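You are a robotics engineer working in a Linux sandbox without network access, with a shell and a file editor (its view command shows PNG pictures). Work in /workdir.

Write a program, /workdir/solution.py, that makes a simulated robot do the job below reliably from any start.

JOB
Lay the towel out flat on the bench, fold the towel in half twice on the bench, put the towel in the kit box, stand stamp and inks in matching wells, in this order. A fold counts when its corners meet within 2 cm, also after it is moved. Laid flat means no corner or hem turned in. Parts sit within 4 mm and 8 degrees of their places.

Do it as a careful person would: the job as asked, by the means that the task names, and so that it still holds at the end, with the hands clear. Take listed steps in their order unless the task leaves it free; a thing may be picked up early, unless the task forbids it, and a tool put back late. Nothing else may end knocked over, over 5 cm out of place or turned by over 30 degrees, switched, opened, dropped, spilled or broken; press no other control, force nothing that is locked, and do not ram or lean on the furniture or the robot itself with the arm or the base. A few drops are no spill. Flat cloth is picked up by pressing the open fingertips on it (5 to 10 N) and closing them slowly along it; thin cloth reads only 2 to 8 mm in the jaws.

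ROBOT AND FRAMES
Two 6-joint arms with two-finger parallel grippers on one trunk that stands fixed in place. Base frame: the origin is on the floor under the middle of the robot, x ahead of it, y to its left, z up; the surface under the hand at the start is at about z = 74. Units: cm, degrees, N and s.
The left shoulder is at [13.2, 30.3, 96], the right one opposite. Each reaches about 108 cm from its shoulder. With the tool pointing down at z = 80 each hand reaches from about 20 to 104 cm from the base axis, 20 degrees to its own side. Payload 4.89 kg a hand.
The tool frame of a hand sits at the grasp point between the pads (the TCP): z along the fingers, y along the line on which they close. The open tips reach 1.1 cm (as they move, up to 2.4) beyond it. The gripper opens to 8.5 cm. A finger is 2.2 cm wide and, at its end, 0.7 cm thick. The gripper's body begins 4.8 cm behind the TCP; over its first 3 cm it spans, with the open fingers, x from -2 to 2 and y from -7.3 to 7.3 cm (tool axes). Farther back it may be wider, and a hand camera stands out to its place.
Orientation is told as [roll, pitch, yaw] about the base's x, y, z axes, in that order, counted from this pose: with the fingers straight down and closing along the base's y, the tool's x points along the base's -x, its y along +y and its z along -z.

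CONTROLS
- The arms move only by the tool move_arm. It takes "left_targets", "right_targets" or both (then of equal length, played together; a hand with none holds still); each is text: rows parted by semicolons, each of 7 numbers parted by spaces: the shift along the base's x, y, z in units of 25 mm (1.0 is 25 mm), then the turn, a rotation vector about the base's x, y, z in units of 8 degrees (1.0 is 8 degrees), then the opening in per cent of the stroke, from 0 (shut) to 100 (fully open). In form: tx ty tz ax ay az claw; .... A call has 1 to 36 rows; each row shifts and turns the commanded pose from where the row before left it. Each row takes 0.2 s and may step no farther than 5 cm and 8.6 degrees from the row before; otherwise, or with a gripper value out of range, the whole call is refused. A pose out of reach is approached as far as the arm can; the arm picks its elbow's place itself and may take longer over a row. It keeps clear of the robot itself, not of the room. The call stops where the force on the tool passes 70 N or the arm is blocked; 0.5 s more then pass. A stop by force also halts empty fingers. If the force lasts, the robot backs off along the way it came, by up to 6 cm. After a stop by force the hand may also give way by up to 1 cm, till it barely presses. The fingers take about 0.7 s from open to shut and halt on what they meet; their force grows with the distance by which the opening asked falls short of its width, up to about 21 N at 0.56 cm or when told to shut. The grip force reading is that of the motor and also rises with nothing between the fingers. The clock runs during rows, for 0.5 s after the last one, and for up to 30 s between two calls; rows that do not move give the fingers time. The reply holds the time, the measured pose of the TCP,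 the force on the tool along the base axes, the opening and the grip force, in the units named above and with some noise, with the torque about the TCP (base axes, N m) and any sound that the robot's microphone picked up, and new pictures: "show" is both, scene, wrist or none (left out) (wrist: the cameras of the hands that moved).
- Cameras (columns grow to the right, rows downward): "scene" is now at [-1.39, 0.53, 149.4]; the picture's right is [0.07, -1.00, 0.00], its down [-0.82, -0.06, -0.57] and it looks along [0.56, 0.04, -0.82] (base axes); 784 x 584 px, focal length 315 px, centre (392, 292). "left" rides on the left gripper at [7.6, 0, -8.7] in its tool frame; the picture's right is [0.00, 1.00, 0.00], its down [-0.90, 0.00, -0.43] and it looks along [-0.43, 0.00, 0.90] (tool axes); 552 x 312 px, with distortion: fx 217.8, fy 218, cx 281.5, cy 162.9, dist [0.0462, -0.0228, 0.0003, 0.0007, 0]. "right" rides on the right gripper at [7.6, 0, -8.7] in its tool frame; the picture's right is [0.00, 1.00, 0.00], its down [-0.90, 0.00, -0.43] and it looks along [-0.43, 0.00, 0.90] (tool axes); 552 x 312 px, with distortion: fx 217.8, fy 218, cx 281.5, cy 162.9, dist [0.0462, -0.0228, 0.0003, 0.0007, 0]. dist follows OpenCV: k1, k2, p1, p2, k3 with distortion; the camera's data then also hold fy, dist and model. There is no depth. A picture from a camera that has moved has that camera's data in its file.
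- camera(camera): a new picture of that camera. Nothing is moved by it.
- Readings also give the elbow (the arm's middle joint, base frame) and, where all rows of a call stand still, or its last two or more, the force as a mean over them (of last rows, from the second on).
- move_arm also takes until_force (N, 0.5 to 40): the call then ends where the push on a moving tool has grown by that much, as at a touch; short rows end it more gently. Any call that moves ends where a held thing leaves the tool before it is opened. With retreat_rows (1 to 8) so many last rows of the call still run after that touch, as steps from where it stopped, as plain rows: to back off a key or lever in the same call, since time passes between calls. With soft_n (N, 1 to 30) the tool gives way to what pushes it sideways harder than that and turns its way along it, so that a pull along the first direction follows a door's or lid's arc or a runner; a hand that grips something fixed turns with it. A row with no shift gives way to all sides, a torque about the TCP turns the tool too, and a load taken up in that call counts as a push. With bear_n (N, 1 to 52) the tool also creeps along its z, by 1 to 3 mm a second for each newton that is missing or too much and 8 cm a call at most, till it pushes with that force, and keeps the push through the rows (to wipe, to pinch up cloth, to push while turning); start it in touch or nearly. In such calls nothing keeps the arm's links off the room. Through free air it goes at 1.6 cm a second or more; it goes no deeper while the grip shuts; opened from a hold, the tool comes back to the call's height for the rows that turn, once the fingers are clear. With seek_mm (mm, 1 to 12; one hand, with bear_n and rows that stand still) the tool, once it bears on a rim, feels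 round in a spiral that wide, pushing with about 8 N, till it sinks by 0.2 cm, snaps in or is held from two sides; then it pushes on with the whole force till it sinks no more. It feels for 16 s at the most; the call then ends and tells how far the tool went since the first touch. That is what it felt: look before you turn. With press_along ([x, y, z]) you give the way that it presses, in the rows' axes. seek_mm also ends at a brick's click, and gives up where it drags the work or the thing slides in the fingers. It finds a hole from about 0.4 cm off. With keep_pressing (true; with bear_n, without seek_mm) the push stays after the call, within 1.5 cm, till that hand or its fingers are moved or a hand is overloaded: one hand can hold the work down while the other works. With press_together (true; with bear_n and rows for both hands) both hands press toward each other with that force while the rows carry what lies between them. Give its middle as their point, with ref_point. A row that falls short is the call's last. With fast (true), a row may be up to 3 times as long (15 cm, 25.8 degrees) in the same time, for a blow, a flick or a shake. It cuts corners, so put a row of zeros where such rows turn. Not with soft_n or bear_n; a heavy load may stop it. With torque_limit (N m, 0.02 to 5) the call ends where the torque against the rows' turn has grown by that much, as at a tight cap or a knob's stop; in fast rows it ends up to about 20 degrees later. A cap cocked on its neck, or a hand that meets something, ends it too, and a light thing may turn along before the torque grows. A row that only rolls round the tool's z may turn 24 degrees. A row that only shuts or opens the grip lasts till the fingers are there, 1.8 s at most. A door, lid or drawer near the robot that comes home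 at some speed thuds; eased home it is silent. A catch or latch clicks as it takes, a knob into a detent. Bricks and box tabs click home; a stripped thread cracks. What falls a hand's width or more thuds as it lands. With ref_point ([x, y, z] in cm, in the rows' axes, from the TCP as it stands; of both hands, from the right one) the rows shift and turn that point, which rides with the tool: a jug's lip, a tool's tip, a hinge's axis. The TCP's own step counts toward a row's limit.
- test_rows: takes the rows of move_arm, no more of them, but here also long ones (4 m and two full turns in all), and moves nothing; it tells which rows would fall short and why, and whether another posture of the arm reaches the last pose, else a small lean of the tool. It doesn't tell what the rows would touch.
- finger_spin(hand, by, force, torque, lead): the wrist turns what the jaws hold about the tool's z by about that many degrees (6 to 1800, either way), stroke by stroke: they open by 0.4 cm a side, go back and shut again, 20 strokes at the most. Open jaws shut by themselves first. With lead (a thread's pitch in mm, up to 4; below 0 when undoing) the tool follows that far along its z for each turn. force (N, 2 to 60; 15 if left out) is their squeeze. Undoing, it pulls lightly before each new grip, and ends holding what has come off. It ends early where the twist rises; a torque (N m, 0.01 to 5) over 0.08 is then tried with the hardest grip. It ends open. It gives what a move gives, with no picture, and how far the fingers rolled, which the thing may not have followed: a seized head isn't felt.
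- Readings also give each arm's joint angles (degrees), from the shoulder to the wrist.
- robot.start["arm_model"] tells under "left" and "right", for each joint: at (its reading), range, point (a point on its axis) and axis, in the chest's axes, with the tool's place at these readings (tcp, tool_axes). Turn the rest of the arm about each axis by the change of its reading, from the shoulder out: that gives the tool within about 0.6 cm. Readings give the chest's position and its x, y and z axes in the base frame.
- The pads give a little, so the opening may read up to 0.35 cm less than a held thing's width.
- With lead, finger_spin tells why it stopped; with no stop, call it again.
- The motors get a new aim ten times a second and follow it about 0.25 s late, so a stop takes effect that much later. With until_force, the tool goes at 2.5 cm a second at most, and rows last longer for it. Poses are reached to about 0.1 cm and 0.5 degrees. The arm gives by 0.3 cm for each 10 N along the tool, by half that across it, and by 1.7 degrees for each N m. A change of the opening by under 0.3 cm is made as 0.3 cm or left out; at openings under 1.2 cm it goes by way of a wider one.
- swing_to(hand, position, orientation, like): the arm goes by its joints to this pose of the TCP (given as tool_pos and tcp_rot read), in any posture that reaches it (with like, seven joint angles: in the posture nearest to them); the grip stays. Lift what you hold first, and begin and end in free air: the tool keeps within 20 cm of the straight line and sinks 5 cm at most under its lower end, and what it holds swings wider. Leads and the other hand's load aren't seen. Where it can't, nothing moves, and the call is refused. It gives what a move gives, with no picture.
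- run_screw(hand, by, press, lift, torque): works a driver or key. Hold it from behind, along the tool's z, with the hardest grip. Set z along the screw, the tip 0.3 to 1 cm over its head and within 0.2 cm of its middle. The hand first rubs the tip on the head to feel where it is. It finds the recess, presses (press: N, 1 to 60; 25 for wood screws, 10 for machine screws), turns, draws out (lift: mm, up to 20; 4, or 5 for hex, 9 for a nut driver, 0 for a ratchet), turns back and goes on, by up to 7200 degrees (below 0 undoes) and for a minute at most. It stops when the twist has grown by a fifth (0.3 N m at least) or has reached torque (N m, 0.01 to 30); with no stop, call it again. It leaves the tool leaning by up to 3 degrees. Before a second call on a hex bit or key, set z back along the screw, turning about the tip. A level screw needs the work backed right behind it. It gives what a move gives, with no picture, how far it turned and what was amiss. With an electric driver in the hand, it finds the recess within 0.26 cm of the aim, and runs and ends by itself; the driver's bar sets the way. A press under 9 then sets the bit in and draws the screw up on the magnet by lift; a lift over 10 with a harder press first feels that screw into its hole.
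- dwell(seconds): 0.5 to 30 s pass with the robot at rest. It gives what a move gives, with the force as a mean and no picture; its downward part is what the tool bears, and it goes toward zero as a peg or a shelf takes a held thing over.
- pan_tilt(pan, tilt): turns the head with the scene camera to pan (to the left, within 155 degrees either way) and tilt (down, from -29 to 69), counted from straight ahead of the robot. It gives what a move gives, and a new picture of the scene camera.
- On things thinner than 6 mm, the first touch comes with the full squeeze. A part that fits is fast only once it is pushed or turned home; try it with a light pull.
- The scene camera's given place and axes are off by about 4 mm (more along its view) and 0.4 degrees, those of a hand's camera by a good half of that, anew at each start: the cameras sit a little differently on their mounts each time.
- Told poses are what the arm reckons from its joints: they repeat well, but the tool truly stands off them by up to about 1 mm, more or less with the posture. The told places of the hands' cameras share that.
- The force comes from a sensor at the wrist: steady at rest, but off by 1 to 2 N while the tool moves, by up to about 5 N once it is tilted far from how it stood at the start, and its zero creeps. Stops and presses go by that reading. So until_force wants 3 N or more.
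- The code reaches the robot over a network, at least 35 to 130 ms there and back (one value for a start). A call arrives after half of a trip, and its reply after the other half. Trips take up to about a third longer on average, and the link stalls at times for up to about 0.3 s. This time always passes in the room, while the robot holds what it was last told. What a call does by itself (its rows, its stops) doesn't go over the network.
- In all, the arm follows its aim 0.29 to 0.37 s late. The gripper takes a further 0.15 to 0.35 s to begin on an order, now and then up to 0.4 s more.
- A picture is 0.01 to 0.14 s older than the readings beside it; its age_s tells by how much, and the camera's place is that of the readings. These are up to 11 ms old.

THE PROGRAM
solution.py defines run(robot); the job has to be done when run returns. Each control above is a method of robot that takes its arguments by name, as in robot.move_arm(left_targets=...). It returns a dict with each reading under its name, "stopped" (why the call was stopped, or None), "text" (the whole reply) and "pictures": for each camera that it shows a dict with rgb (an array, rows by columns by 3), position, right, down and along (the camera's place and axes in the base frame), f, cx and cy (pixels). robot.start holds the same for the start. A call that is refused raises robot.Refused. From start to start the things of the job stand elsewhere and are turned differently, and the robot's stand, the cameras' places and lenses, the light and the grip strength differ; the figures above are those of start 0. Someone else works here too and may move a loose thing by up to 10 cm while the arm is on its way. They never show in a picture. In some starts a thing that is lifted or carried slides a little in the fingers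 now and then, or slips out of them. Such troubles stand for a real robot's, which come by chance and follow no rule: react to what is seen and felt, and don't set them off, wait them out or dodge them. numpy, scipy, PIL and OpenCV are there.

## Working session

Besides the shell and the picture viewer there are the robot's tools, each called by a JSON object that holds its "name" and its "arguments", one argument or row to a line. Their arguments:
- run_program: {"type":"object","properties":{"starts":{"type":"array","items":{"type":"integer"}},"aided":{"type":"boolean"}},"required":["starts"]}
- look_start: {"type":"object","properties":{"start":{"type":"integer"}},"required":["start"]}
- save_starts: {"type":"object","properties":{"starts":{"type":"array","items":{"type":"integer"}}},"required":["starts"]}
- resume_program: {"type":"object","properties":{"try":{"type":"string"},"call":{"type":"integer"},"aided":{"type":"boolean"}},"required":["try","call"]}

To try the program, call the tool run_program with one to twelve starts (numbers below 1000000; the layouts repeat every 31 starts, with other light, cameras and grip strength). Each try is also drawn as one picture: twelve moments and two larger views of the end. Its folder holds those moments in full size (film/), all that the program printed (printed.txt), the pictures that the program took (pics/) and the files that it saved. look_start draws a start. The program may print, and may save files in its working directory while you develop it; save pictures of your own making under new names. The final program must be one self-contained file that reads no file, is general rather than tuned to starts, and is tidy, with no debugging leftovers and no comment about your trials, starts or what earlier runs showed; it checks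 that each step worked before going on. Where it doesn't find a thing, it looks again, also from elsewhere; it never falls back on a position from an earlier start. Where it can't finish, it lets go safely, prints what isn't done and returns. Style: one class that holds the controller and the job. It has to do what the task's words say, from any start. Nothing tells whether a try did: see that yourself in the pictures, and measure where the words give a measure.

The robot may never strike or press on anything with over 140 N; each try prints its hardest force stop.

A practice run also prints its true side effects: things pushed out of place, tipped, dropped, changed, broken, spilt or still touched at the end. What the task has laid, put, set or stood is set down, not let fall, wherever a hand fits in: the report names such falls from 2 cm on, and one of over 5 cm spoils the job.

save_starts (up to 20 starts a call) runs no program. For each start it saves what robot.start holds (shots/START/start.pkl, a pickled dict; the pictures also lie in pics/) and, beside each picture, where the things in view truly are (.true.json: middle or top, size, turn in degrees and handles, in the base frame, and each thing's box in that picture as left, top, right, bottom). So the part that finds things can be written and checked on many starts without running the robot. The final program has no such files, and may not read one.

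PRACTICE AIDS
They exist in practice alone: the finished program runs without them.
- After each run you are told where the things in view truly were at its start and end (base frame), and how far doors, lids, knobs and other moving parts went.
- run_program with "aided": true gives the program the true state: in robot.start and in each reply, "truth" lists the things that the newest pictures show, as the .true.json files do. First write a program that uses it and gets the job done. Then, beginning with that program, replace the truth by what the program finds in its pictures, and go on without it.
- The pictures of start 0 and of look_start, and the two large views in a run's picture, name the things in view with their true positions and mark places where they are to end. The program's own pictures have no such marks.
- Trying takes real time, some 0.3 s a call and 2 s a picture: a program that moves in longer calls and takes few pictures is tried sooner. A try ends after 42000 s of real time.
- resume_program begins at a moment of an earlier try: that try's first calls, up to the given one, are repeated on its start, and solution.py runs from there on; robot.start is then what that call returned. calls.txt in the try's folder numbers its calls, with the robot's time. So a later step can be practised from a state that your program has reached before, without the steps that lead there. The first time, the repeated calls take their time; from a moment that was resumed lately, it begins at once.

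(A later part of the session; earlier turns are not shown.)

```bash
cd /workdir; cat dev/harness.py dev/x.py dev/build.sh; cat dev/seq.py; python3 dev/gs.py 034
```

```text
import builtins, pickle, time, sys, traceback
np.set_printoptions(precision=1, suppress=True, linewidth=200)
def log(*a):
    with open('log.txt','a') as f: builtins.print(*a,file=f)
def r1(v): return np.round(np.asarray(v,float),1).tolist()
class Dev(KitJob):
    def __init__(self, robot):
        super().__init__(robot); self.n=0; self.truth={}; self.t0=time.time(); self.note(robot.start,'start')
    def note(self,r,control):
        for t in r.get('truth') or []: self.truth[t['name']+('_top' if 'top' in t else '')]=t
        with open('states.pkl','ab') as f: pickle.dump((self.n,control,{k:v for k,v in self.state.items() if k not in('pictures','truth')},dict(self.truth),dict(self.mount_error)),f)
    def call(self, control, **kw):
        names=[f.name for f in traceback.extract_stack()[:-1] if f.name not in('call','send','move','go','run','<module>','<dictcomp>','<listcomp>','picture','wrapper') and hasattr(self,f.name)]
        try: r=super().call(control,**kw)
        except self.robot.Refused as e:
            log('REFUSED',control,'/'.join(names),str(e)[:200]); raise
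        self.n+=1; self.note(r,control); s=self.state
        hands=[h for h in HANDS if h+'_targets' in kw]
        log(f"{self.n} t{s['time']:.0f} r{time.time()-self.t0:.0f}",'/'.join(names[-3:]),kw.get('camera',''),*[f"{h[0]}{r1(self.pose(h))} F{r1(s[h+'_force'])} w{s[h+'_grip_width']}".replace(', ',',') for h in hands],(r.get('stopped') or '')[:90] if hands else '')
        if 'seek_mm' in kw: log('   ',[l for l in r['text'].split('\n') if 'touch' in l or 'felt' in l or 'drag' in l])
        if getattr(self,'watch',None) and hands: t=self.truth[self.watch]; log('      ',t['centre'],t['yaw'],t['tilt'],self.truth['kit box']['centre'],self.truth['kit box']['yaw'],np.round(self.pose('right'),2).tolist(),s['right_torque'])
        return r
    def tw(self,tag=''):
        t=self.truth.get('towel')
        if t: log('   TOWEL',tag,str(t['own_corners']).replace(', ',','),t['lies_open'],t['top_z'])
    def keep(self,name,obj):
        pickle.dump(obj,open(name+'.pkl','wb'))
def guarded(f):
    def run(robot):
        j=Dev(robot)
        try: f(j)
        except Exception: log(traceback.format_exc()); print('EXC',traceback.format_exc()[-120:])
    return run
def traced(name):
    f=getattr(KitJob,name)
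    def wrapper(self,*a,**k):
        self.keep('ctx%03d'%self.n,{x:v for x,v in vars(self).items() if x in('bench','box','parts','site','towel_near','mount_error','done')}) if name in('find_towel',) else None
        try: r=f(self,*a,**k)
        except RuntimeError as e: log('>>',name,'FAILED at',self.n,str(e)[:90]); raise
        if name=='find_towel':
            b=self.box_round(r); t=self.truth.get('towel',{})
            log('>> SEEN',self.n,'area',round(r.area/16.27),'true',t.get('lies_open'),*([b.sides,b.missing,round(b.stray,1)] if b else []),'Z',*([np.array(t['own_corners'])[:,2]-74.1,np.linalg.norm(np.diff(np.array(t['own_corners']+t['own_corners'][:1])[:,:2],axis=0),axis=1)] if t else []))
            self.draw(r,f'v{self.n:03d}')
        elif name=='pinch':
            K=np.array(self.truth['towel']['own_corners']) if 'towel' in self.truth else np.zeros((1,3)); out=[]
            for h,g in a[0].items():
                d=K-self.pose(h)[:3]; i=np.linalg.norm(d,axis=1).argmin()
                out+=[h[0],'w',self.width(h),'c%d'%i,np.array([d[i,:2]@g.out,d[i,:2]@self.leftward(g.out),d[i,2]]),'lean',round(np.hypot(*g.pose[4:6])),'sw',round(self.wrap(self.heading(g.out)-self.heading(getattr(g,'tip',g).out)))]
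            log('>> pinch',self.n,*out)
        elif name in('release','put_down'): self.tw()
        if name in('trail','spread','put_down','slide','iron'): log('>>',name,'done',self.n)
        return r
    setattr(Dev,name,wrapper)
for name in('find_towel','pinch','release','spread','draw_out','trail','put_down','slide','iron'): traced(name)
def _sil(self,pictures,*a):
    self.last=pictures; return KitJob.silhouette(self,pictures,*a)
def _draw(self,shape,name):
    g=self.grid_around(shape.centre,36,0.2,74.25); W=0; I=0
    for p in self.last:
        rgb,v=self.sample(p,g.points); ray=g.points-p.position; w=(v*(ray[...,2]**2/(ray**2).sum(2))**16)[...,None]; W=W+w; I=I+w*rgb
    im=np.clip(I/(W+1e-30),0,255).astype(np.uint8)[::-1,::-1,::-1].copy()
    px=lambda p:tuple(int(round(v)) for v in (len(im)-1-(np.asarray(p)[:2]-g.origin)/g.cell)[::-1])
    for p,c in zip(shape.outline[::4],shape.cut[::4]): cv2.circle(im,px(p),0,(0,0,255) if c else (0,255,0))
    for t in self.tips_of(shape):
        if t.angle<140: cv2.putText(im,str(round(t.angle)),px(t.point+3*t.out+[-1,2]),0,.35,(0,0,160))
    for i,c in enumerate(self.truth.get('towel',{}).get('own_corners',[])): cv2.circle(im,px(c),3,(255,0,255))
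    cv2.putText(im,name,(3,12),0,.45,(0,0,0)); cv2.imwrite(name+'.png',im)
Dev.silhouette=_sil; Dev.draw=_draw
def resumed(f):
    """for resume_program: finds the earlier try by its start state and restores the job's memory"""
    def run(robot):
        import zlib,base64
        saved=pickle.loads(zlib.decompress(base64.b64decode(SAVED)))
        key=min(saved,key=lambda k:abs(saved[k][0]['time']-robot.start['time'])*0.05+np.linalg.norm(np.subtract(saved[k][0]['left_tool_pos'],robot.start['left_tool_pos']))+np.linalg.norm(np.subtract(saved[k][0]['right_tool_pos'],robot.start['right_tool_pos'])))
        st,ctx=saved[key]
        robot.start.setdefault('arm_model',st['arm_model'])
        for k,v in st.items(): robot.start.setdefault(k,v)
        j=Dev(robot); vars(j).update(ctx); j.key=key; log('>> resumed',key)
        j.bench.grid=j.grid(ROOM,0.5,BENCH_Z); j.bench.inside=np.minimum(np.float32(j.bench.inside),j.bench.grid.points[...,0]-20); j.bench.clear=np.float32(j.bench.clear)
        for h in HANDS:
            if j.width(h)<1: j.opening[h]=0.0
        try: f(j)
        except Exception: log(traceback.format_exc()); print('EXC',traceback.format_exc()[-120:])
    return run
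def gaps(j,tag):
    if 'towel' not in j.truth: return
    K=np.array(j.truth['towel']['own_corners']); d=lambda a,b:round(float(np.linalg.norm(K[a]-K[b])),1)
    A=np.array([[*j.site.ahead,0],[*j.site.left,0],[0,0,1]]); low=K[:,2].argmin()
    log('>> GAP',tag,j.n,'03/12',d(0,3),d(1,2),*(['01/23',d(0,1),d(2,3),'02/13',d(0,2),d(1,3),str(r1((K-[*K[low,:2],74.1])@A.T)).replace(' ','')] if d(0,1)<25 else [r1(A@(K[0]-K[3])),r1(A@(K[1]-K[2]))]),'top',round(j.truth['towel']['top_z']-74,1))
def after(name,tag,look=False):
    f=getattr(Dev,name)
    def wrapper(self,*a,**k):
        if self.phase and name=='release':
            for h in a[0]: self.call('camera',camera=h)
            gaps(self,self.phase+'.hold'); log('>> w',*[(h[0],self.width(h),0) for h in a[0]])
        r=f(self,*a,**k)
        if self.phase:
            if look:
                for h in a[0]: self.call('camera',camera=h)
            gaps(self,self.phase+'.'+tag)
            if name=='find_towel':
                b=self.box_round(r); log('>> BOX',self.n,b.sides,b.missing,round(b.stray,1))
            if name=='pinch': log('>> w',*[(h[0],self.width(h),float(g.bite),round(np.hypot(*g.pose[4:6]))) for h,g in a[0].items()])
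        return r
    setattr(Dev,name,wrapper)
Dev.phase=''
after('release','rel',True); after('find_towel','see'); after('pinch','pin',True)
def _iron(self,corners,strokes,*a):
    KitJob.iron(self,corners,strokes,*a)
    if self.phase:
        self.travel({h:self.viewpoint(h,c.point-3*c.out,24,[self.pose(h)[3]]) for h,c in corners.items()},over=BENCH_Z+8,opening=STROKE)
        for h in corners: self.call('camera',camera=h)
        gaps(self,self.phase+'.iron')
    log('>> iron done',self.n)
Dev.iron=_iron
@guarded
def run(j):
    global CREASE_BITES
    j.survey(); log('>> @site',j.site.centre,j.site.angle)
    odd=int(j.robot.start['pictures']['scene']['rgb'].sum())%2
    for k in range(3):
        CREASE_BITES=[(1.6,2.2,2.8),(4.5,5.2,3.8)][(k+odd)%2]
        j.phase=''; shape=j.lay_flat(); log('>> FLAT',j.n,round(j.state['time']))
        try:
            j.phase='f1'; j.fold_lengthwise(shape)
            j.phase='f2'; h=j.fold_crosswise(3)
            j.phase='bx'; j.box_towel(h,3); log('>> BOXED',j.n,round(j.state['time']))
        except RuntimeError as e:
            log('>> ERR',j.n,str(e)[:100]); j.phase=''; j.put_down()
        if j.state['time']>850: break
class Late(Exception): pass
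_ft=Dev.find_towel
def _limited(self,*a):
    if not self.phase and self.state['time']>1050: raise Late()
    return _ft(self,*a)
Dev.find_towel=_limited
#!/bin/bash
# usage: build.sh [wrapper files]
cd /workdir; cat src/*.py > dev/core.py; cat dev/core.py "$@" > solution.py; python3 -m py_compile solution.py
# seq.py RUN first last : sheet of top views with the action that followed
import sys,glob,re,cv2,numpy as np
T=[]
for spec in sys.argv[1:]:
    run,a,b=(spec.split(':')+['0','9999'])[:3] if spec.count(':')==0 else spec.split(':')
    acts={}; n=None
    for l in open(f'runs/{run}/log.txt'):
        w=l.split()
        if l.startswith('>> SEEN'): n=int(w[2]); acts[n]=[]
        elif n and l.startswith('>> pinch'):
            acts[n].append(' '.join(f'{h}{x} d{np.linalg.norm(np.array(v.split(),float)):.0f}' for h,x,v in re.findall(r'([lr]) w ([\d.]+) c\d \[([^\]]*)\]',l)))
        elif n and l.startswith('>>') and w[1] not in('GAP','BOX','w'): acts[n].append(' '.join(x for x in w[1:] if x not in('done','at') and not x.isdigit())[:36])
    for n in acts:
        if int(a)<=n<=int(b):
            im=cv2.resize(cv2.imread(f'runs/{run}/v{n:03d}.png')[20:-20],(250,222),interpolation=cv2.INTER_AREA)
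            for i,s in enumerate([f'{run[9:]}/{n}']+acts[n][:4]): cv2.putText(im,s,(2,11+12*i),0,.4,(0,0,0) if i else (0,0,255))
            T.append(im)
c=7; T+=[T[0]*0]*(-len(T)%c); cv2.imwrite('tmp/a.png',np.vstack([np.hstack(T[i:i+c]) for i in range(0,len(T),c)]))
034_start0 
  FLAT 144 347 w0.23,0.2 ERR 157 the towel slipped from a hand
034_start3 
034_start4 
  FLAT 273 675 w0.0,0.2 f1.hold@284 31.4/33.4 w0.0 f1.rel@289 31.4/33.4 w0.16 f1.hold@301 4.7/2.2 w0.16,0.2 f1.rel@307 5.0/1.9 f1.iron@315 4.2/1.8 f2.see@320 4.2/1.8 w0.32 f2.hold@328 7.7 w0.32 f2.rel@333 5.6 f2.iron@339 5.8 bx.see@345 5.8 bx.see@354 5.8 ERR 354 the towel's corners don't meet
034_start7 
  FLAT 258 652 w0.16,0.16 f1.hold@273 2.7/0.6 w0.16,0.16 f1.rel@279 2.8/0.3 f1.iron@287 2.0/0.6 f2.see@292 2.0/0.6 w0.35 f2.hold@300 3.3 w0.35 f2.rel@305 2.7 f2.iron@311 2.6 bx.see@317 2.6 bx.see@327 2.6 w0.23 bx.hold@335 2.5 w0.23 bx.rel@340 2.5 bx.see@345 2.5 BOXED 345 850
034_start9 
  FLAT 168 379 w0.21,0.23 f1.hold@183 4.1/3.0 w0.21,0.23 f1.rel@189 3.7/2.0 f1.iron@197 2.5/1.7 f2.see@202 2.5/1.7 w0.68 f2.hold@210 5.7 w0.73 f2.rel@215 5.8 f2.iron@221 5.0 bx.see@227 5.0 bx.see@237 5.0 w0.36 bx.hold@245 4.3 w0.36 bx.rel@250 4.3 bx.see@254 4.3 BOXED 254 566 
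  FLAT 404 932 w0.23,0.23 f1.hold@419 3.3/3.0 w0.21,0.16 f1.rel@425 1.3/1.6 f1.iron@433 1.0/1.1 f2.see@438 1.0/1.1 w0.36 f2.hold@446 8.7 w0.36 f2.rel@451 6.4 f2.iron@457 3.1 bx.see@463 3.1 bx.see@475 5.7 bx.see@483 5.7 w0.31 bx.hold@491 5.7 w0.31 bx.rel@496 5.7 bx.see@500 5.7 BOXED 500 1140
034_start12 
034_start15 
034_start16 
  FLAT 78 165 w0.26,0.19 f1.hold@93 3.0/2.5 w0.19,0.19 f1.rel@99 2.2/2.4 f1.iron@107 1.1/1.2 f2.see@109 1.1/1.2 w0.93 f2.hold@118 9.0 w0.32 f2.rel@123 2.4 f2.iron@129 2.4 bx.see@136 2.4 bx.see@145 2.4 w0.19 bx.hold@154 3.1 w0.19 bx.rel@159 3.2 bx.see@164 3.2 BOXED 164 346 
  FLAT 326 706 w0.19,0.16 f1.hold@341 5.3/2.3 w0.16,0.16 f1.rel@347 0.5/0.4 f1.iron@355 0.6/0.4 f2.see@357 0.6/0.4 w0.61 f2.hold@366 5.5 w0.61 f2.rel@371 1.9 f2.iron@373 1.9 bx.see@381 1.9 bx.see@390 1.9 w1.09 bx.hold@398 1.8 w1.09 bx.rel@403 1.7 bx.see@409 1.7 ERR 409 the towel hangs over the wall of the box
034_start17 
  FLAT 438 1048 w0.16,0.21 f1.hold@453 4.0/2.7 w0.16,0.21 f1.rel@459 4.3/4.4 f1.iron@467 4.7/4.2 f2.see@469 4.7/4.2 w0.31 f2.hold@478 6.4 w0.31 f2.rel@483 4.8 f2.iron@489 4.7 bx.see@495 4.7 ERR 495 no hand reaches behind the box
034_start22 
  FLAT 56 122 w0.17,0.17 f1.hold@71 2.8/3.3 w0.17,0.17 f1.rel@77 1.3/1.8 f1.iron@85 1.9/1.4 f2.see@87 1.9/1.4 w1.04 f2.hold@96 23.9 w0.76 f2.rel@101 25.7/1.2 f2.iron@107 26.9/1.2 bx.see@114 26.9/1.2 ERR 114 the towel's corners don't meet
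034_start26 
034_start29 
  FLAT 472 1054 w0.21,0.29 f1.hold@487 1.1/3.2 w0.21,0.29 f1.rel@493 0.6/3.5 f1.iron@501 0.6/2.1 f2.see@503 0.6/2.1 w0.36 f2.hold@512 7.3 w0.36 f2.rel@517 2.2 f2.iron@523 1.5 bx.see@529 1.5 bx.see@540 1.6 w0.55 bx.hold@548 2.0 w0.55 bx.rel@553 2.3 bx.see@557 2.3 ERR 557 the towel hangs over the wall of the box
```

```bash
cd /workdir; rm -f tmp/a.png; python3 dev/seq.py 034_start3 034_start15; grep -c SEEN runs/034_start{3,15,12,26}/log.txt
```

```text
runs/034_start3/log.txt:30
runs/034_start15/log.txt:20
runs/034_start12/log.txt:23
runs/034_start26/log.txt:16
```

View /workdir/tmp/a.png

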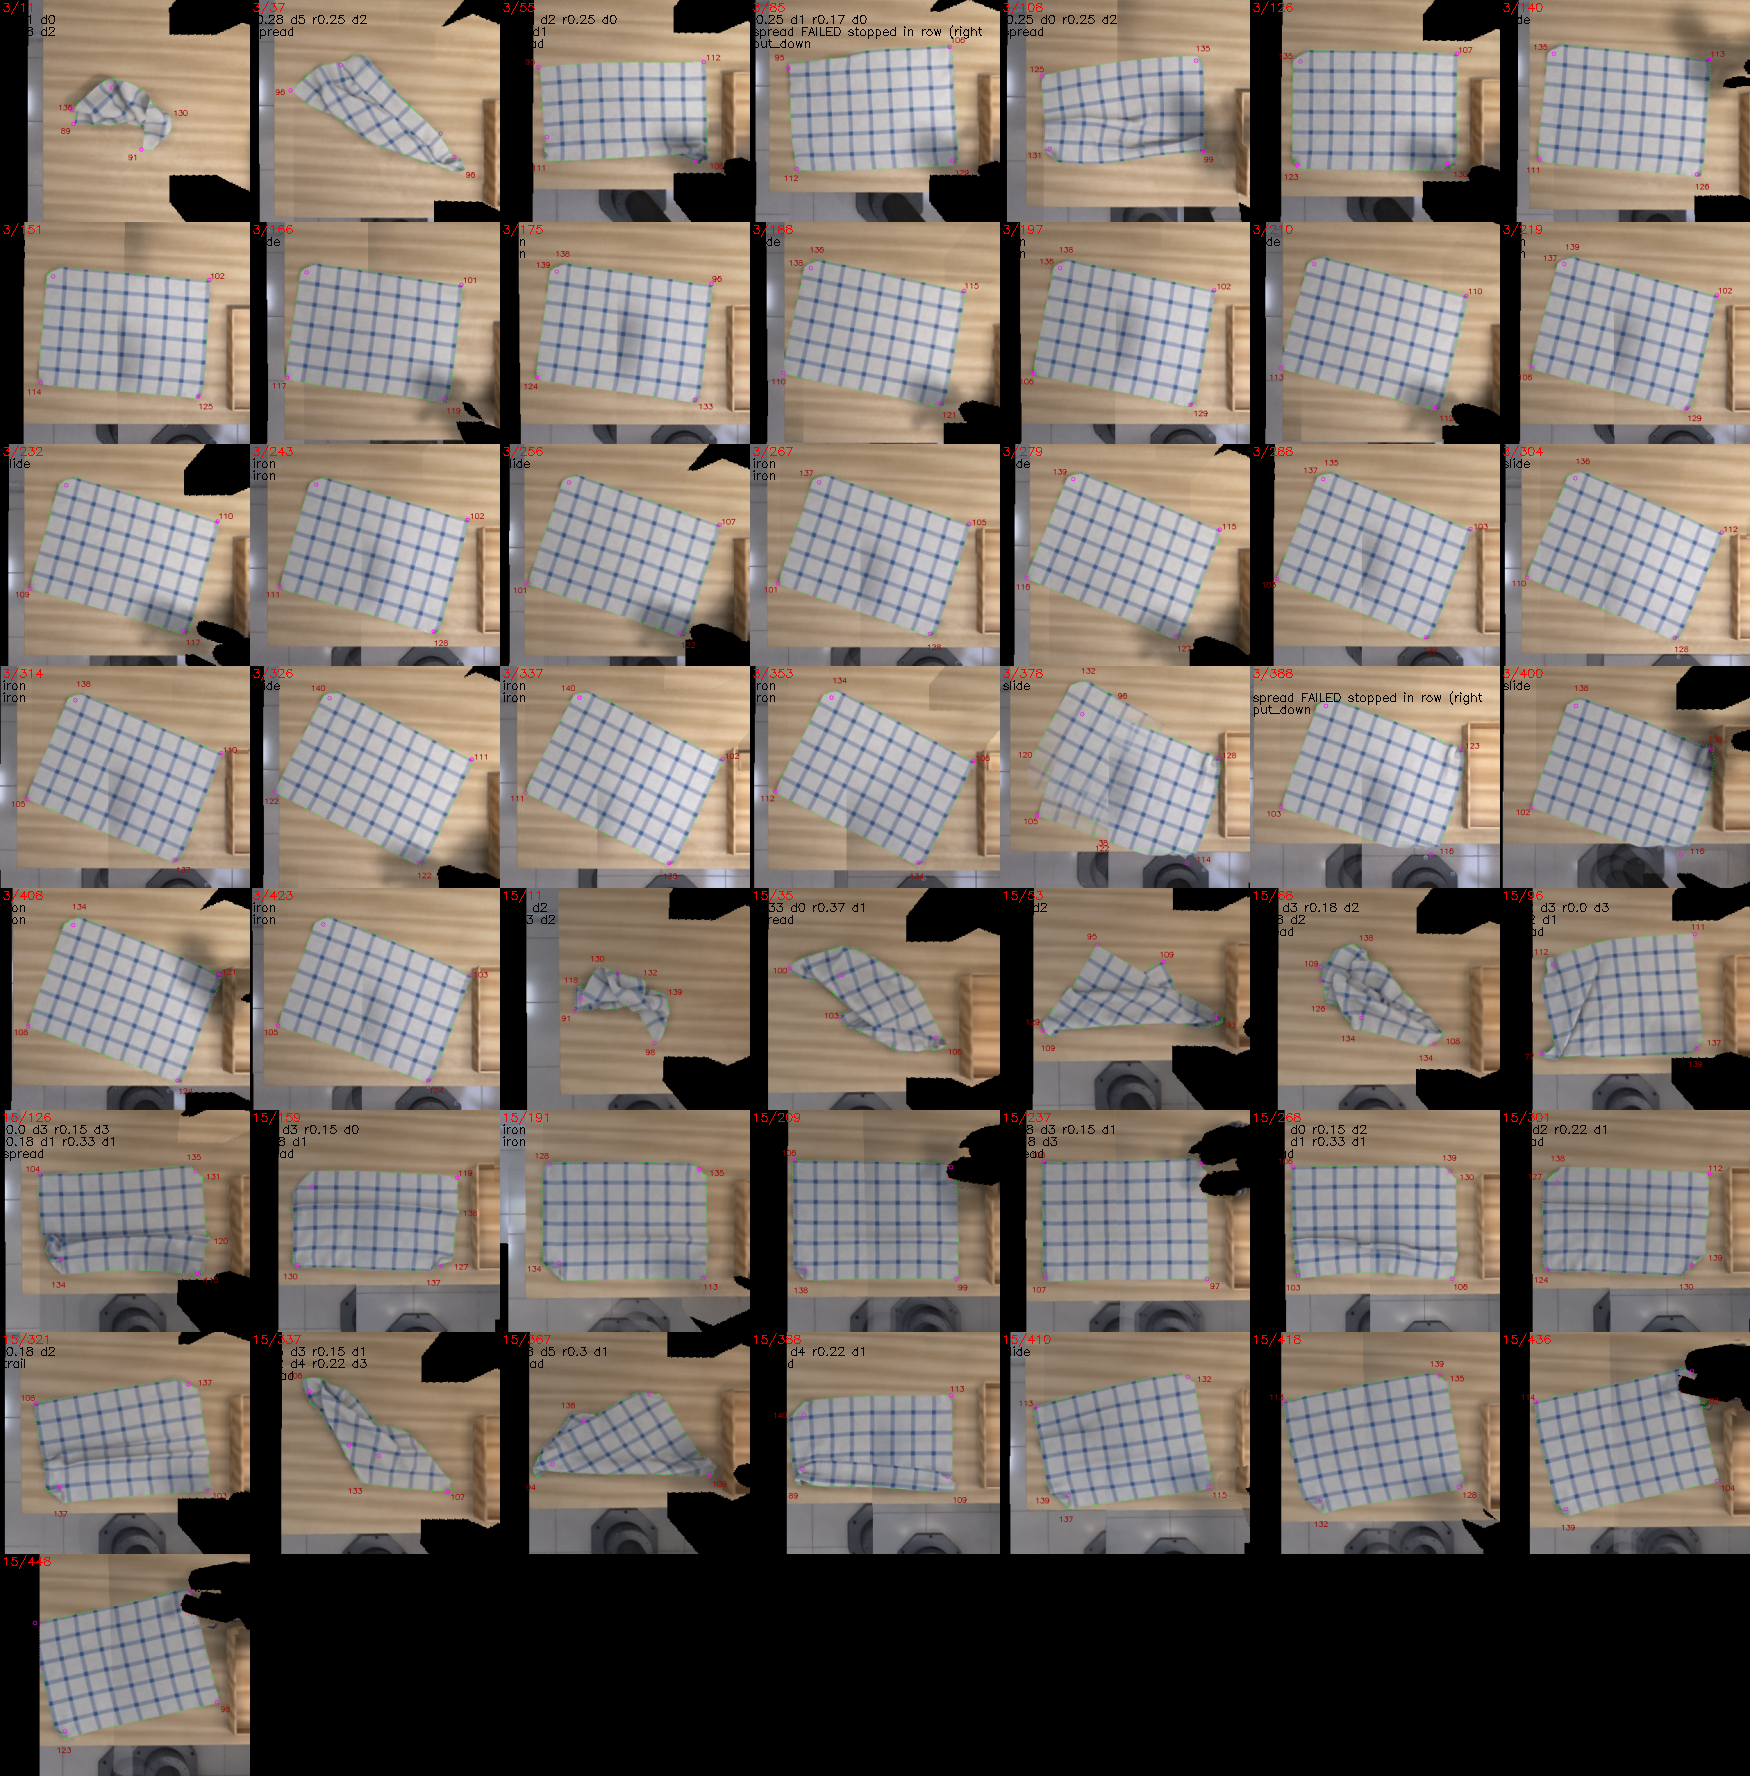

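```bash
cd /workdir; awk '$1>=126 && $1<=200 || /^>>/' runs/034_start3/log.txt | awk '/SEEN 126/{f=1} /SEEN 210/{f=0} f' | cut -c1-230
```

```text
>> SEEN 126 area 99 true 0.98 [34.4 47.2 33.9 47.2] [2.4 1.3 1.6 0.6] 1.7 Z [0.  0.  1.3 1.5] [45.2 29.9 43.1 31.6]
127 t297 r1055 iron/touch_down/travel  l[52.6,46.3,76.8,44.7,-2.5,2.3] F[0.1,-0.8,-0.3] w1.2 r[52.2,8.5,76.8,134.6,-2.4,-2.7] F[-0.1,-0.2,-0.1] w1.2 
128 t300 r1057 lay_flat/iron/touch_down  l[52.6,46.2,74.2,44.7,-2.7,2.6] F[0.0,-0.5,0.8] w1.2 stopped in row 9 (left hand): the force on the tool changed by as much as was asked; the c
129 t302 r1063 lay_flat/iron/touch_down  r[52.2,8.7,74.3,134.6,-2.4,-2.7] F[-0.4,-0.8,1.1] w1.2 stopped in row 9 (right hand): the force on the tool changed by as much as was asked; the 
130 t306 r1074 lay_flat/iron/stroke  l[50.4,48.5,73.3,44.5,-0.4,0.6] F[-0.7,-1.5,5.4] w7.28 r[50.1,6.6,73.3,134.7,-0.4,-0.4] F[0.2,0.3,4.9] w7.28 
131 t308 r1077 lay_flat/iron/lift  l[50.4,48.5,82.1,44.6,-0.8,0.8] F[0.2,-0.5,-0.7] w7.25 r[49.9,6.5,82.1,134.7,-0.7,-0.7] F[0.3,-0.3,-0.1] w7.2 
>> iron done 131
132 t312 r1079 iron/touch_down/travel  l[77.4,46.2,76.8,134.4,2.6,2.4] F[-0.4,-0.4,-0.4] w1.23 r[76.6,8.5,76.8,43.9,2.7,-2.7] F[-0.3,-0.4,-0.7] w1.2 
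133 t314 r1082 lay_flat/iron/touch_down  l[77.4,46.2,74.2,134.4,2.6,2.4] F[-0.2,-0.3,1.4] w1.23 stopped in row 9 (left hand): the force on the tool changed by as much as was asked; the c
134 t317 r1088 lay_flat/iron/touch_down  r[76.6,8.6,74.3,43.9,2.7,-2.7] F[-0.1,-0.2,1.5] w1.2 stopped in row 9 (right hand): the force on the tool changed by as much as was asked; the 
135 t320 r1100 lay_flat/iron/stroke  l[79.6,48.3,73.3,134.3,0.5,0.6] F[-0.7,-1.1,4.7] w7.31 r[78.7,6.5,73.3,44.0,0.5,-0.2] F[-1.1,0.0,4.8] w7.28 
136 t322 r1104 lay_flat/iron/lift  l[79.6,48.4,82.1,134.3,0.6,0.8] F[-0.1,-1.0,-0.5] w7.28 r[78.7,6.4,82.1,44.0,0.6,-0.5] F[0.1,-0.4,-0.3] w7.25 
>> iron done 136
137 t329 r1110 find_towel/look_at/travel  l[64.7,35.7,114.4,-89.7,0.2,0.4] F[-0.6,-0.1,-0.6] w8.51 
138 t329 r1110 lay_flat/find_towel/look_at left 
139 t331 r1112 find_towel/look_at/travel  l[81.2,46.6,114.3,-90.2,-0.2,-0.3] F[-0.5,-0.5,-0.6] w8.51 
140 t331 r1112 lay_flat/find_towel/look_at left 
>> SEEN 140 area 100 true 0.99 [34.5 47.7 33.8 47.1] [2.1 0.9 0.8 0.6] 1.5 Z [0.  0.  1.5 1.4] [44.8 30.8 45.6 33.5]
141 t336 r1116 slide/touch_down/travel  l[56.2,13.4,76.9,-29.4,0.0,0.4] F[0.2,-0.3,-0.4] w1.96 
142 t338 r1119 lay_flat/slide/touch_down  l[56.2,13.4,74.2,-29.9,0.1,-0.0] F[0.2,-1.0,0.4] w1.96 stopped in row 10 (left hand): the force on the tool changed by as much as was asked; the 
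143 t341 r1125 lay_flat/slide  l[53.8,9.6,74.1,-29.9,0.2,-0.0] F[1.4,0.7,4.3] w1.96 
144 t342 r1128 lay_flat/slide/lift  l[53.8,9.6,83.0,-29.9,0.1,-0.0] F[-0.3,-0.5,-0.7] w1.96 
>> slide done 144
145 t346 r1130 find_towel/look_at/travel  l[68.4,41.0,114.4,-89.9,-0.4,0.2] F[-0.3,-0.1,-1.1] w8.51 
146 t346 r1130 lay_flat/find_towel/look_at left 
147 t349 r1133 find_towel/look_at/travel  l[53.1,14.2,114.4,-89.9,0.3,0.0] F[0.2,-0.3,-0.5] w8.51 
148 t349 r1133 lay_flat/find_towel/look_at left 
149 t353 r1136 travel/make_way/park  r[48.0,-38.0,100.0,0.1,0.1,-0.2] F[0.4,-0.7,0.0] w7.25 
150 t356 r1138 find_towel/look_at/travel  l[75.7,12.3,114.3,-89.9,-0.2,-0.2] F[-0.4,-0.7,-0.8] w8.51 
151 t356 r1138 lay_flat/find_towel/look_at left 
>> SEEN 151 area 100 true 0.99 [34.4 47.8 34.  47. ] [2.  0.8 1.1 0.4] 1.4 Z [0.  0.  1.5 1.4] [44.9 30.8 45.6 33.8]
152 t362 r1143 iron/touch_down/travel  l[55.5,49.2,76.9,39.9,-2.2,2.8] F[0.1,-0.6,-0.6] w1.2 r[52.2,11.1,76.8,-49.5,-2.7,-2.3] F[-0.4,-0.5,0.4] w1.15 
153 t364 r1147 lay_flat/iron/touch_down  l[55.7,49.3,74.2,39.9,-2.2,2.8] F[0.1,-0.6,0.5] w1.2 stopped in row 9 (left hand): the force on the tool changed by as much as was asked; the c
154 t367 r1157 lay_flat/iron/touch_down  r[52.3,11.1,74.3,-49.5,-2.7,-2.3] F[-0.1,-0.4,1.1] w1.15 stopped in row 9 (right hand): the force on the tool changed by as much as was asked; the 
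155 t370 r1172 lay_flat/iron/stroke  l[53.8,51.5,73.3,39.7,-0.2,0.5] F[0.0,-2.1,4.7] w7.25 r[50.1,9.2,73.3,-49.5,-0.2,-0.2] F[1.3,0.0,5.5] w7.25 
156 t372 r1177 lay_flat/iron/lift  l[53.7,51.6,82.1,39.8,-0.4,0.8] F[-0.2,-0.8,-1.2] w7.2 r[50.0,9.1,82.1,-49.5,-0.7,-0.6] F[0.0,-0.3,0.0] w7.17 
>> iron done 156
157 t376 r1179 iron/touch_down/travel  l[80.5,47.1,76.8,-50.2,2.7,2.5] F[-0.3,0.0,-0.7] w1.23 
158 t378 r1183 lay_flat/iron/touch_down  l[80.5,47.2,74.2,-50.2,2.7,2.5] F[-0.1,-0.6,0.9] w1.23 stopped in row 9 (left hand): the force on the tool changed by as much as was asked; the c
159 t382 r1200 lay_flat/iron/stroke  l[82.7,49.1,73.3,-50.2,0.9,0.5] F[-0.7,-0.8,4.1] w7.25 
160 t383 r1205 lay_flat/iron/lift  l[82.8,49.1,82.1,-50.2,0.9,0.5] F[0.3,-1.2,-1.4] w7.17 
>> iron done 160
161 t386 r1209 find_towel/look_at/travel  l[66.2,37.6,114.3,-89.8,0.0,-0.1] F[0.3,-0.7,-1.1] w8.51 
162 t386 r1210 lay_flat/find_towel/look_at left 
163 t389 r1212 find_towel/look_at/travel  l[78.7,19.4,114.3,-89.7,2.8,-0.8] F[-0.1,-1.1,-0.7] w8.51 
164 t389 r1213 lay_flat/find_towel/look_at left 
165 t392 r1215 find_towel/look_at/travel  l[81.9,47.8,114.4,-90.1,2.8,0.4] F[0.1,0.2,-0.7] w8.51 
166 t392 r1216 lay_flat/find_towel/look_at left 
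>> SEEN 166 area 100 true 0.99 [34.6 47.8 33.8 46.8] [2.2 0.9 0.7 0.4] 1.6 Z [0.  0.  1.4 1.5] [44.7 30.9 45.7 33.6]
167 t397 r1219 travel/make_way/park  r[47.9,-38.0,100.0,-0.2,-0.1,0.3] F[-0.4,-0.5,0.2] w7.17 
168 t401 r1222 slide/touch_down/travel  l[54.1,16.3,76.8,-28.4,0.3,-0.1] F[-0.1,-0.4,-0.5] w2.04 
169 t404 r1226 lay_flat/slide/touch_down  l[54.3,16.2,74.2,-28.4,-0.1,-0.3] F[-0.4,-0.3,0.6] w2.04 stopped in row 10 (left hand): the force on the tool changed by as much as was asked; the 
170 t406 r1236 lay_flat/slide  l[49.4,11.0,74.1,-28.4,-0.0,-0.2] F[1.0,-0.5,4.5] w2.04 
171 t408 r1239 lay_flat/slide/lift  l[49.4,11.0,82.9,-28.4,-0.1,-0.3] F[-0.3,-0.7,-1.2] w2.04 
>> slide done 171
172 t412 r1242 find_towel/look_at/travel  l[70.9,42.5,114.4,-89.4,0.1,0.0] F[0.3,-0.5,-1.0] w8.51 
173 t412 r1242 lay_flat/find_towel/look_at left 
174 t415 r1244 find_towel/look_at/travel  l[55.3,14.2,114.4,-90.4,0.3,0.3] F[0.3,0.0,-0.8] w8.51 
175 t415 r1245 lay_flat/find_towel/look_at left 
>> SEEN 175 area 100 true 0.99 [34.5 47.8 34.2 46.9] [2.1 0.9 1.2 0.3] 1.5 Z [0.  0.  1.5 1.6] [44.7 31.1 45.7 33.8]
176 t420 r1249 iron/touch_down/travel  l[56.8,49.8,76.8,37.0,-1.9,3.0] F[0.1,-0.6,-0.9] w1.23 r[51.4,11.9,76.8,-52.3,-2.8,-2.4] F[-0.4,-0.8,0.7] w1.23 
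177 t423 r1253 lay_flat/iron/touch_down  l[56.9,49.8,74.2,37.0,-1.8,2.9] F[0.1,0.1,0.5] w1.23 stopped in row 9 (left hand): the force on the tool changed by as much as was asked; the c
178 t425 r1260 lay_flat/iron/touch_down  r[51.4,12.0,74.3,-52.3,-2.8,-2.4] F[-0.2,-0.7,1.2] w1.23 stopped in row 9 (right hand): the force on the tool changed by as much as was asked; the 
179 t429 r1271 lay_flat/iron/stroke  l[55.1,52.2,73.3,36.8,-0.4,-0.0] F[0.9,-2.2,5.2] w7.31 r[49.0,10.2,73.3,-52.4,-0.4,-0.4] F[0.6,-0.9,4.8] w7.28 
180 t431 r1273 lay_flat/iron/lift  l[55.0,52.2,82.1,36.8,-0.4,0.6] F[0.0,-0.8,-1.2] w7.28 r[48.9,10.1,82.0,-52.3,-0.7,-0.8] F[-0.2,-0.5,-0.1] w7.25 
>> iron done 180
181 t435 r1275 iron/touch_down/travel  l[81.7,46.3,76.8,127.0,3.0,1.9] F[0.3,-0.5,-0.2] w1.15 
182 t437 r1278 lay_flat/iron/touch_down  l[81.6,46.3,74.2,126.4,2.8,2.3] F[0.7,-0.6,1.7] w1.2 stopped in row 9 (left hand): the force on the tool changed by as much as was asked; the c
183 t441 r1290 lay_flat/iron/stroke  l[84.0,48.2,73.3,126.4,0.7,0.6] F[-0.7,-1.6,3.9] w7.25 
184 t443 r1294 lay_flat/iron/lift  l[84.0,48.2,82.1,126.4,0.8,0.8] F[0.1,-0.5,-1.3] w7.2 
>> iron done 184
185 t449 r1300 find_towel/look_at/travel  l[66.4,37.6,114.5,-89.9,0.5,0.1] F[0.0,-0.6,-1.6] w8.48 
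186 t449 r1301 lay_flat/find_towel/look_at left 
187 t452 r1303 find_towel/look_at/travel  l[83.1,48.0,114.3,-89.9,2.6,0.3] F[0.2,-0.9,-1.0] w8.48 
188 t452 r1303 lay_flat/find_towel/look_at left 
>> SEEN 188 area 100 true 0.99 [34.6 47.8 33.9 47. ] [2.2 1.2 0.7 0.6] 1.5 Z [0.  0.  1.5 1.6] [44.8 31.2 46.  33.4]
189 t456 r1306 travel/make_way/park  r[47.9,-37.9,100.0,0.1,0.0,0.0] F[-0.6,-0.4,0.0] w7.25 
190 t460 r1309 slide/touch_down/travel  l[53.5,17.5,76.8,-27.4,0.2,0.1] F[0.2,-0.3,-0.4] w2.04 
191 t463 r1313 lay_flat/slide/touch_down  l[53.6,17.6,74.2,-27.5,0.2,0.1] F[-0.2,-0.7,0.3] w2.04 stopped in row 9 (left hand): the force on the tool changed by as much as was asked; the c
192 t466 r1323 lay_flat/slide  l[47.9,12.4,74.1,-27.4,-0.0,-0.1] F[1.9,0.1,5.9] w2.07 
193 t468 r1326 lay_flat/slide/lift  l[47.9,12.4,82.9,-27.4,-0.1,-0.0] F[-0.4,-0.8,-1.4] w2.04 
>> slide done 193
194 t471 r1328 find_towel/look_at/travel  l[71.6,42.3,114.4,-89.7,0.1,-0.2] F[-0.2,-0.8,-0.9] w8.48 
195 t471 r1329 lay_flat/find_towel/look_at left 
196 t474 r1331 find_towel/look_at/travel  l[55.9,14.6,114.4,-90.1,-0.1,0.2] F[-0.2,-0.4,-1.0] w8.48 
197 t474 r1332 lay_flat/find_towel/look_at left 
>> SEEN 197 area 100 true 1.0 [34.5 47.8 34.2 47. ] [2.1 0.6 1.  0.4] 1.5 Z [0.  0.  1.5 1.6] [44.9 31.3 46.  33.7]
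198 t480 r1336 iron/touch_down/travel  l[57.9,50.4,76.8,33.3,-1.9,3.2] F[-0.2,0.1,-0.3] w1.2 r[50.2,13.0,76.7,-56.0,-3.2,-2.0] F[-0.5,-0.7,-0.1] w1.15 
199 t482 r1339 lay_flat/iron/touch_down  l[58.0,50.4,74.2,33.3,-1.9,3.2] F[0.2,-0.6,1.3] w1.2 stopped in row 9 (left hand): the force on the tool changed by as much as was asked; the c
200 t484 r1345 lay_flat/iron/touch_down  r[50.2,13.0,74.3,-56.0,-3.1,-2.0] F[-0.9,-1.0,1.5] w1.15 stopped in row 9 (right hand): the force on the tool changed by as much as was asked; the 
>> iron done 202
>> iron done 206
```

```bash
cd /workdir; ls tmp/src_016; grep -n "def iron" -A32 tmp/src_016/50_towel_hold.py; grep -n "def stroke" -A22 tmp/src_016/50_towel_hold.py;  grep -n "def lay_flat" -A40 tmp/src_016/50_towel_hold.py; grep -n "def spread" -A45 tmp/src_016/50_towel_hold.py
```

```text
00_head.py
10_arm.py
20_see.py
30_survey.py
40_towel_see.py
50_towel_hold.py
60_fold.py
70_parts.py
88:    def iron(self, corners):
89-        """Pin the cloth inside each corner with one finger and stroke the corner out with the other."""
90-        poses, spans = {}, {}
91-        for hand, corner in corners.items():
92-            depth = np.clip(2 * corner.missing + 2, 4.5, 7.5)
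93-            pose = self.stance(hand, corner.point - depth / 2 * corner.out, corner.out, depth)
94-            if pose is not None:
95-                poses[hand], spans[hand] = self.shifted(pose, -depth / 2 * corner.out), depth - 0.7
96-        if poses:
97-            self.touch_down(poses, dict.fromkeys(poses, 0.0))
98-            self.stroke({hand: corners[hand].out for hand in poses}, spans, 4, 0, 8, 7)
99-            self.lift(poses, 9)
100-
101-    def slide(self, shape, by):
102-        """Draw the whole towel over the bench, pressing on it near its leading edge."""
103-        way = self.unit(by)
104-        edge = max(shape.outline, key=lambda point: self.unit(point - shape.centre) @ way) - 4 * way
105-        for hand in sorted(HANDS, key=lambda hand: self.gap(edge, self.arms[hand].base)):
106-            out = self.leftward(self.unit(edge - self.arms[hand].base[:2]))
107-            pose = self.stance(hand, edge, out, 2.0)
108-            if pose is not None and self.headroom(self.shifted(pose, by), 2.0) > 0.5:
109-                self.touch_down({hand: pose}, {hand: 2.0})
110-                self.move({hand: [self.shifted(self.pose(hand), by)]}, step=0.8, bear_n=5)
111-                return self.lift([hand], 9)
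112-        raise RuntimeError("the towel can't be drawn to its place")
113-
114-    def holding(self):
115-        return [hand for hand in HANDS if self.opening[hand] == 0 and self.width(hand) > 0.06]
116-
117-    def carry(self, paths, **options):
118-        """A move with cloth in the hands, which must still be there afterwards."""
119-        self.go(paths, **options)
120-        if set(paths) - set(self.holding()):
68:    def stroke(self, ways, openings, force, before, steps, after):
69-        """Bear on the cloth and move the jaws, one finger staying put and the other going its way."""
70-        rows = {}
71-        for hand, way in ways.items():
72-            widths = np.pad(np.linspace(self.opening[hand], openings[hand], steps + 1), (before, after), "edge")
73-            shifts = np.outer(np.diff(widths) / 2 + 0.01 * (-1) ** np.arange(len(widths) - 1), way)
74-            rows[hand] = [[*shift / 2.5, 0, 0, 0, 0, 100 * width / STROKE]
75-                          for shift, width in zip(shifts, widths[1:])]
76-        self.opening.update(openings)
77-        self.send(rows, bear_n=force)
78-
79-    def lift(self, hands, by, **options):
80-        return self.move({hand: [self.pose(hand) + [0, 0, by, 0, 0, 0]] for hand in hands}, **options)
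81-
82-    def stance(self, hand, middle, out, opening):
83-        """The level stance that is nearest to how the hand is turned now, or None."""
84-        poses = [pose for pose in self.stances(hand, middle, out, 0.0, opening)
85-                 if abs(self.posture(hand, pose).twist) < WRIST_RANGE]
86-        return min(poses, key=lambda pose: abs(pose[3] - self.pose(hand)[3]), default=None)
87-
88-    def iron(self, corners):
89-        """Pin the cloth inside each corner with one finger and stroke the corner out with the other."""
90-        poses, spans = {}, {}
163:    def lay_flat(self):
164-        """Work on the towel until its outline is the whole rectangle, and give that outline."""
165-        steps = []
166-        for _ in range(30):
167-            shape = self.find_towel()
168-            sides, corners = self.misfit(shape, TOWEL_SHORT, TOWEL_LONG)
169-            astray = self.site.centre - shape.centre
170-            try:
171-                if (sides < 9 and np.linalg.norm(astray) > 1.5 and "slide" not in steps[-1:]
172-                        and not self.in_reach(shape)):
173-                    steps.append("slide")
174-                    self.slide(shape, astray)
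175-                elif sides < 1.3 and corners < 1.3 and self.in_reach(shape):
176-                    return shape
177-                elif sides < 2.5 and corners < 4.5 and steps[-2:] != ["iron", "iron"]:
178-                    steps.append("iron")
179-                    for pair in self.corners_of(shape).values():
180-                        self.iron({hand: tip for hand, tip in pair.items() if tip.missing > 0.6 or sides > 1})
181-                else:
182-                    grips = self.best_pair(shape) if "trail" in (["trail"] + steps)[-9:] else None
183-                    steps.append("spread" if grips else "trail")
184-                    self.spread(grips) if grips else self.draw_out(shape)
185-                    self.towel_near = self.site.centre
186-            except RuntimeError:
187-                self.put_down()
188-        raise RuntimeError("the towel would not lie flat")
189-
190-    def in_reach(self, shape):
191-        """Whether an open towel lies clear on the bench, with its far corners ready to be pinched."""
192-        return (self.clearance(shape.outline).min() > 0.3 and self.on_bench(shape.outline).min() > 1
193-                and all(self.plan_pair(shape, self.corners_of(shape)["far"]).values()))
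194-
195-    def draw_out(self, shape):
196-        """Take the likeliest corner in the left hand and trail the towel out from it."""
197-        grips = [grip for grip in (self.plan_grip("left", tip) for tip in self.tips_of(shape)) if grip]
198-        if not grips:
199-            return self.slide(shape, self.site.centre - shape.centre)
200-        self.take({"left": min(grips, key=lambda grip: grip.tip.angle / 30 + 0.3 * grip.cost
201-                               - self.gap(grip.tip.point, shape.centre) / 8 + 2 * self.misses_at(grip.tip))})
202-        self.trail()
203-
288:    def spread(self, grips):
289-        """Hang the towel from two corners, pull it taut, and lay it on the site toward the robot."""
290-        grips = self.take(grips)
291-        starts = {hand: self.pose(hand) for hand in HANDS}
292-        span = self.gap(*starts.values()) - 1.5
293-        yaws = {hand: grip.pose[3] + grip.turn for hand, grip in grips.items()}
294-
295-        def abreast(ahead, z, span, aside=0.0):
296-            return {hand: self.at(self.on_site(ahead, aside + SIDE[hand] * span / 2), BENCH_Z + z,
297-                                  yaws[hand] + 45 * SIDE[hand]) for hand in HANDS}
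298-
299-        hung = abreast(0, TOWEL_SHORT + 4, span, min(span - TOWEL_LONG + 4, 0) / 2)
300-        self.carry({hand: [self.shifted(0.8 * starts[hand] + 0.2 * hung[hand], z=BENCH_Z + 20), hung[hand]]
301-                    for hand in HANDS}, step=3.5, ease=6)
302-        self.move({hand: [self.shifted(self.pose(hand), (hand == "left") * (TOWEL_DIAGONAL - span) * self.site.left)]
303-                   for hand in HANDS}, step=0.5, ease=1, until_force=3)
304-        span = self.gap(*map(self.pose, HANDS)) - 1.2
305-        if self.holding() == ["left"] or (span < TOWEL_SHORT and len(self.holding()) == 2):
306-            self.set_jaws(["right"], 3.0)
307-            return self.trail()
308-        drop = TOWEL_SHORT - 1.5 if span < TOWEL_LONG else TOWEL_LONG * TOWEL_SHORT / TOWEL_DIAGONAL
309-        near = 1.5 - TOWEL_SHORT / 2
310-        self.carry({hand: [pose] for hand, pose in abreast(near + drop + 3, drop + 3, span).items()},
311-                   step=3.0, ease=6)
312-        outs = {hand: self.unit(SIDE[hand] * self.site.left - self.site.ahead) for hand in HANDS}
313-        paths = {}
314-        for hand in HANDS:
315-            places = [self.on_site(near, SIDE[hand] * half) for half in np.arange(span / 2, 12, -0.5)]
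316-            place = next((p for p in places if min(self.clearance(p), self.on_bench(p)) > 3.5), places[-1])
317-            last = self.laying_pose(hand, place, BENCH_Z + 1.0, yaws[hand], outs[hand])
318-            halfway = self.shifted((self.pose(hand) + last) / 2, -1.5 * self.site.ahead)
319-            paths[hand] = [halfway, self.shifted(last, 2.5 * self.site.ahead, BENCH_Z + 2.5), last]
320-        self.carry(paths, step=2.5, ease=3)
321-        self.release(outs)
322-
```

```bash
cd /workdir; ls runs | sed 's/_.*//' | uniq -c | tr '\n' ' '; cat dev/t5.py | head -20; cat dev/f1.py; python3 dev/f1.py 034
```

```text
      1 003       4 004       1 005       1 006       6 007       8 008       6 009      10 010       4 011       1 012       6 013       1 014       9 015       8 016       8 017       1 018       1 019       1 020       1 021       1 022       1 023       1 024       1 025       1 026       1 027       1 028       1 029       8 030       8 031       1 032       1 033      12 034 import pickle,sys,numpy as np
np.set_printoptions(precision=1,suppress=True,linewidth=200)
def recs(run):
    o=[]
    with open(run+'/states.pkl','rb') as f:
        while True:
            try:o.append(pickle.load(f))
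            except EOFError:return o
if __name__=='__main__':
  for run in sys.argv[1:]:
    R=recs(run); seen=[int(l.split()[2]) for l in open(run+'/log.txt') if l.startswith('>> SEEN')]
    print(run)
    for r in R:
        if r[0] in seen:
            t=r[3]['towel']; K=np.array(t['own_corners'])
            if t['lies_open']>0.88:
                s=np.cross(K[1,:2]-K[0,:2],K[3,:2]-K[0,:2])>0
                print(r[0],t['lies_open'],'up' if s else 'dn','near','01' if K[:2,0].mean()<K[2:,0].mean() else '23',K[:,2]-74.1,np.linalg.norm(np.roll(K,-1,0)[:,:2]-K[:,:2],axis=1),t['top_z'])
# fold 1: per hand: width, depth of the corner in the jaws, fingertip inset (ahead, aside), top corner minus bottom corner (outward) at release and at the end
import sys,glob,re; sys.path.insert(0,'dev'); from off import *
j=job(0); f=lambda v:' '.join('%5.1f'%x for x in v); A=[]
for run in sorted((r for a in sys.argv[1:] for r in glob.glob('runs/'+a+'*'))):
    R={r[0]:r for r in recs(run)}; L=open(run+'/log.txt').read()
    for m in re.finditer(r'(\d+) t\d+ r\d+ \S*fold_lengthwise/release/set_jaws.*?GAP f1.rel (\d+).*?GAP f2.see (\d+)',L,re.S):
        n,rel,end=map(int,m.groups()); pin=int(re.findall(r'GAP f1.pin (\d+)',L[:m.start()])[-1]); K0,K1,K2=(np.array(R[i][3]['towel']['own_corners']) for i in(pin,rel,end))
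        for h in HANDS:
            j.state.update(R[pin][2]); p0=j.pose(h); t=np.linalg.norm(K0-p0[:3],axis=1).argmin(); b=3-t
            j.state.update(R[n-1][2]); p=j.pose(h); aside=j.unit((K0[b]-K0[b^1])[:2]); ahead=j.leftward(aside)*SIDE[h]; M=np.array([[*ahead,0],[*aside,0],[0,0,1]])
            row=[10*j.width(h),-(K0[t]-p0[:3])@j.fingers_of(p0),np.hypot(*p0[4:6]),-p[4:6]@j.unit(ahead+aside),*(M@(p[:3]-K0[b]))[:2],*M@(K1[t]-K1[b]),*M@(K2[t]-K2[b])]; A.append(row)
            print(run[5:].replace('start','').ljust(7),h[0],f(row[:4]),'|',f(row[4:6]),'|',f(row[6:9]),'|',f(row[9:]))
print('median   ',f(np.median(A,axis=0)))
034_16  l   1.9   0.4  34.3  35.2 |  -1.6  -2.3 |  -1.5  -1.2   1.0 |  -0.9  -0.0   0.7
034_16  r   1.9   0.7  40.2   9.8 |  -0.6  -2.4 |  -0.9  -0.2   2.2 |  -0.3   0.8   0.8
034_16  l   1.6   1.4  32.1  34.8 |  -0.2  -3.3 |   0.3  -0.3  -0.1 |   0.4  -0.2   0.0
034_16  r   1.6   1.6  36.1  10.0 |  -1.2  -2.7 |  -0.1  -0.5  -0.1 |  -0.4  -0.4  -0.1
034_17  l   1.6   1.0  26.3  35.6 |  -1.1  -3.0 |  -3.0  -1.4   2.7 |  -4.4  -0.1   1.8
034_17  r   2.1   1.1  33.9  35.8 |  -1.7  -2.3 |  -3.9  -1.6   1.4 |  -4.0   0.7   1.0
034_22  l   1.7   0.7  35.9  10.3 |  -0.0  -1.9 |   1.0  -0.9   0.1 |   1.8  -0.6   0.0
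034_22  r   1.7   0.2  38.3  35.5 |  -0.5  -0.2 |   0.0  -0.9   1.6 |   0.3  -0.6   1.2
034_29  l   2.1   0.6   1.9  35.3 |   0.3  -1.0 |   0.5  -0.4  -0.1 |   0.5  -0.3  -0.1
034_29  r   2.9  -0.1   1.7  35.0 |  -1.4  -2.4 |  -2.3  -2.3   1.4 |  -1.0  -0.7   1.7
034_4   l   1.6   0.3   2.0  34.9 |  -0.2  -2.9 |   0.4  -1.8   0.5 |   0.7  -1.6  -0.3
034_4   r   2.0   0.1  14.2  35.1 |  -0.8  -1.2 |  -5.0  -0.5   0.2 |  -4.1   0.9   0.5
034_7   l   1.6   0.2   2.0  10.3 |  -0.2   0.2 |   0.2  -0.2   0.2 |   0.4  -0.5  -0.1
034_7   r   1.6  -0.0   2.0  20.0 |  -1.3  -0.5 |  -2.2   0.1   1.7 |  -1.5   1.2   0.8
034_9   l   2.1   0.7   2.0  35.3 |  -0.4  -2.9 |   1.1  -1.4  -0.8 |   1.1  -1.2  -0.6
034_9   r   2.3   0.1  14.1  35.3 |  -1.2  -2.6 |  -3.2  -1.4   1.3 |  -1.6   0.0   1.9
034_9   l   2.1   1.7   1.9  34.7 |  -1.6  -2.3 |  -0.4  -1.2   0.2 |  -0.0  -1.0   0.2
034_9   r   1.6   0.1  10.3  35.0 |  -1.0  -2.8 |  -0.5  -1.0   1.2 |   0.1  -0.8   0.7
median      1.8   0.5  14.2  35.0  -0.9  -2.3  -0.5  -1.0   0.8  -0.1  -0.4   0.6
```

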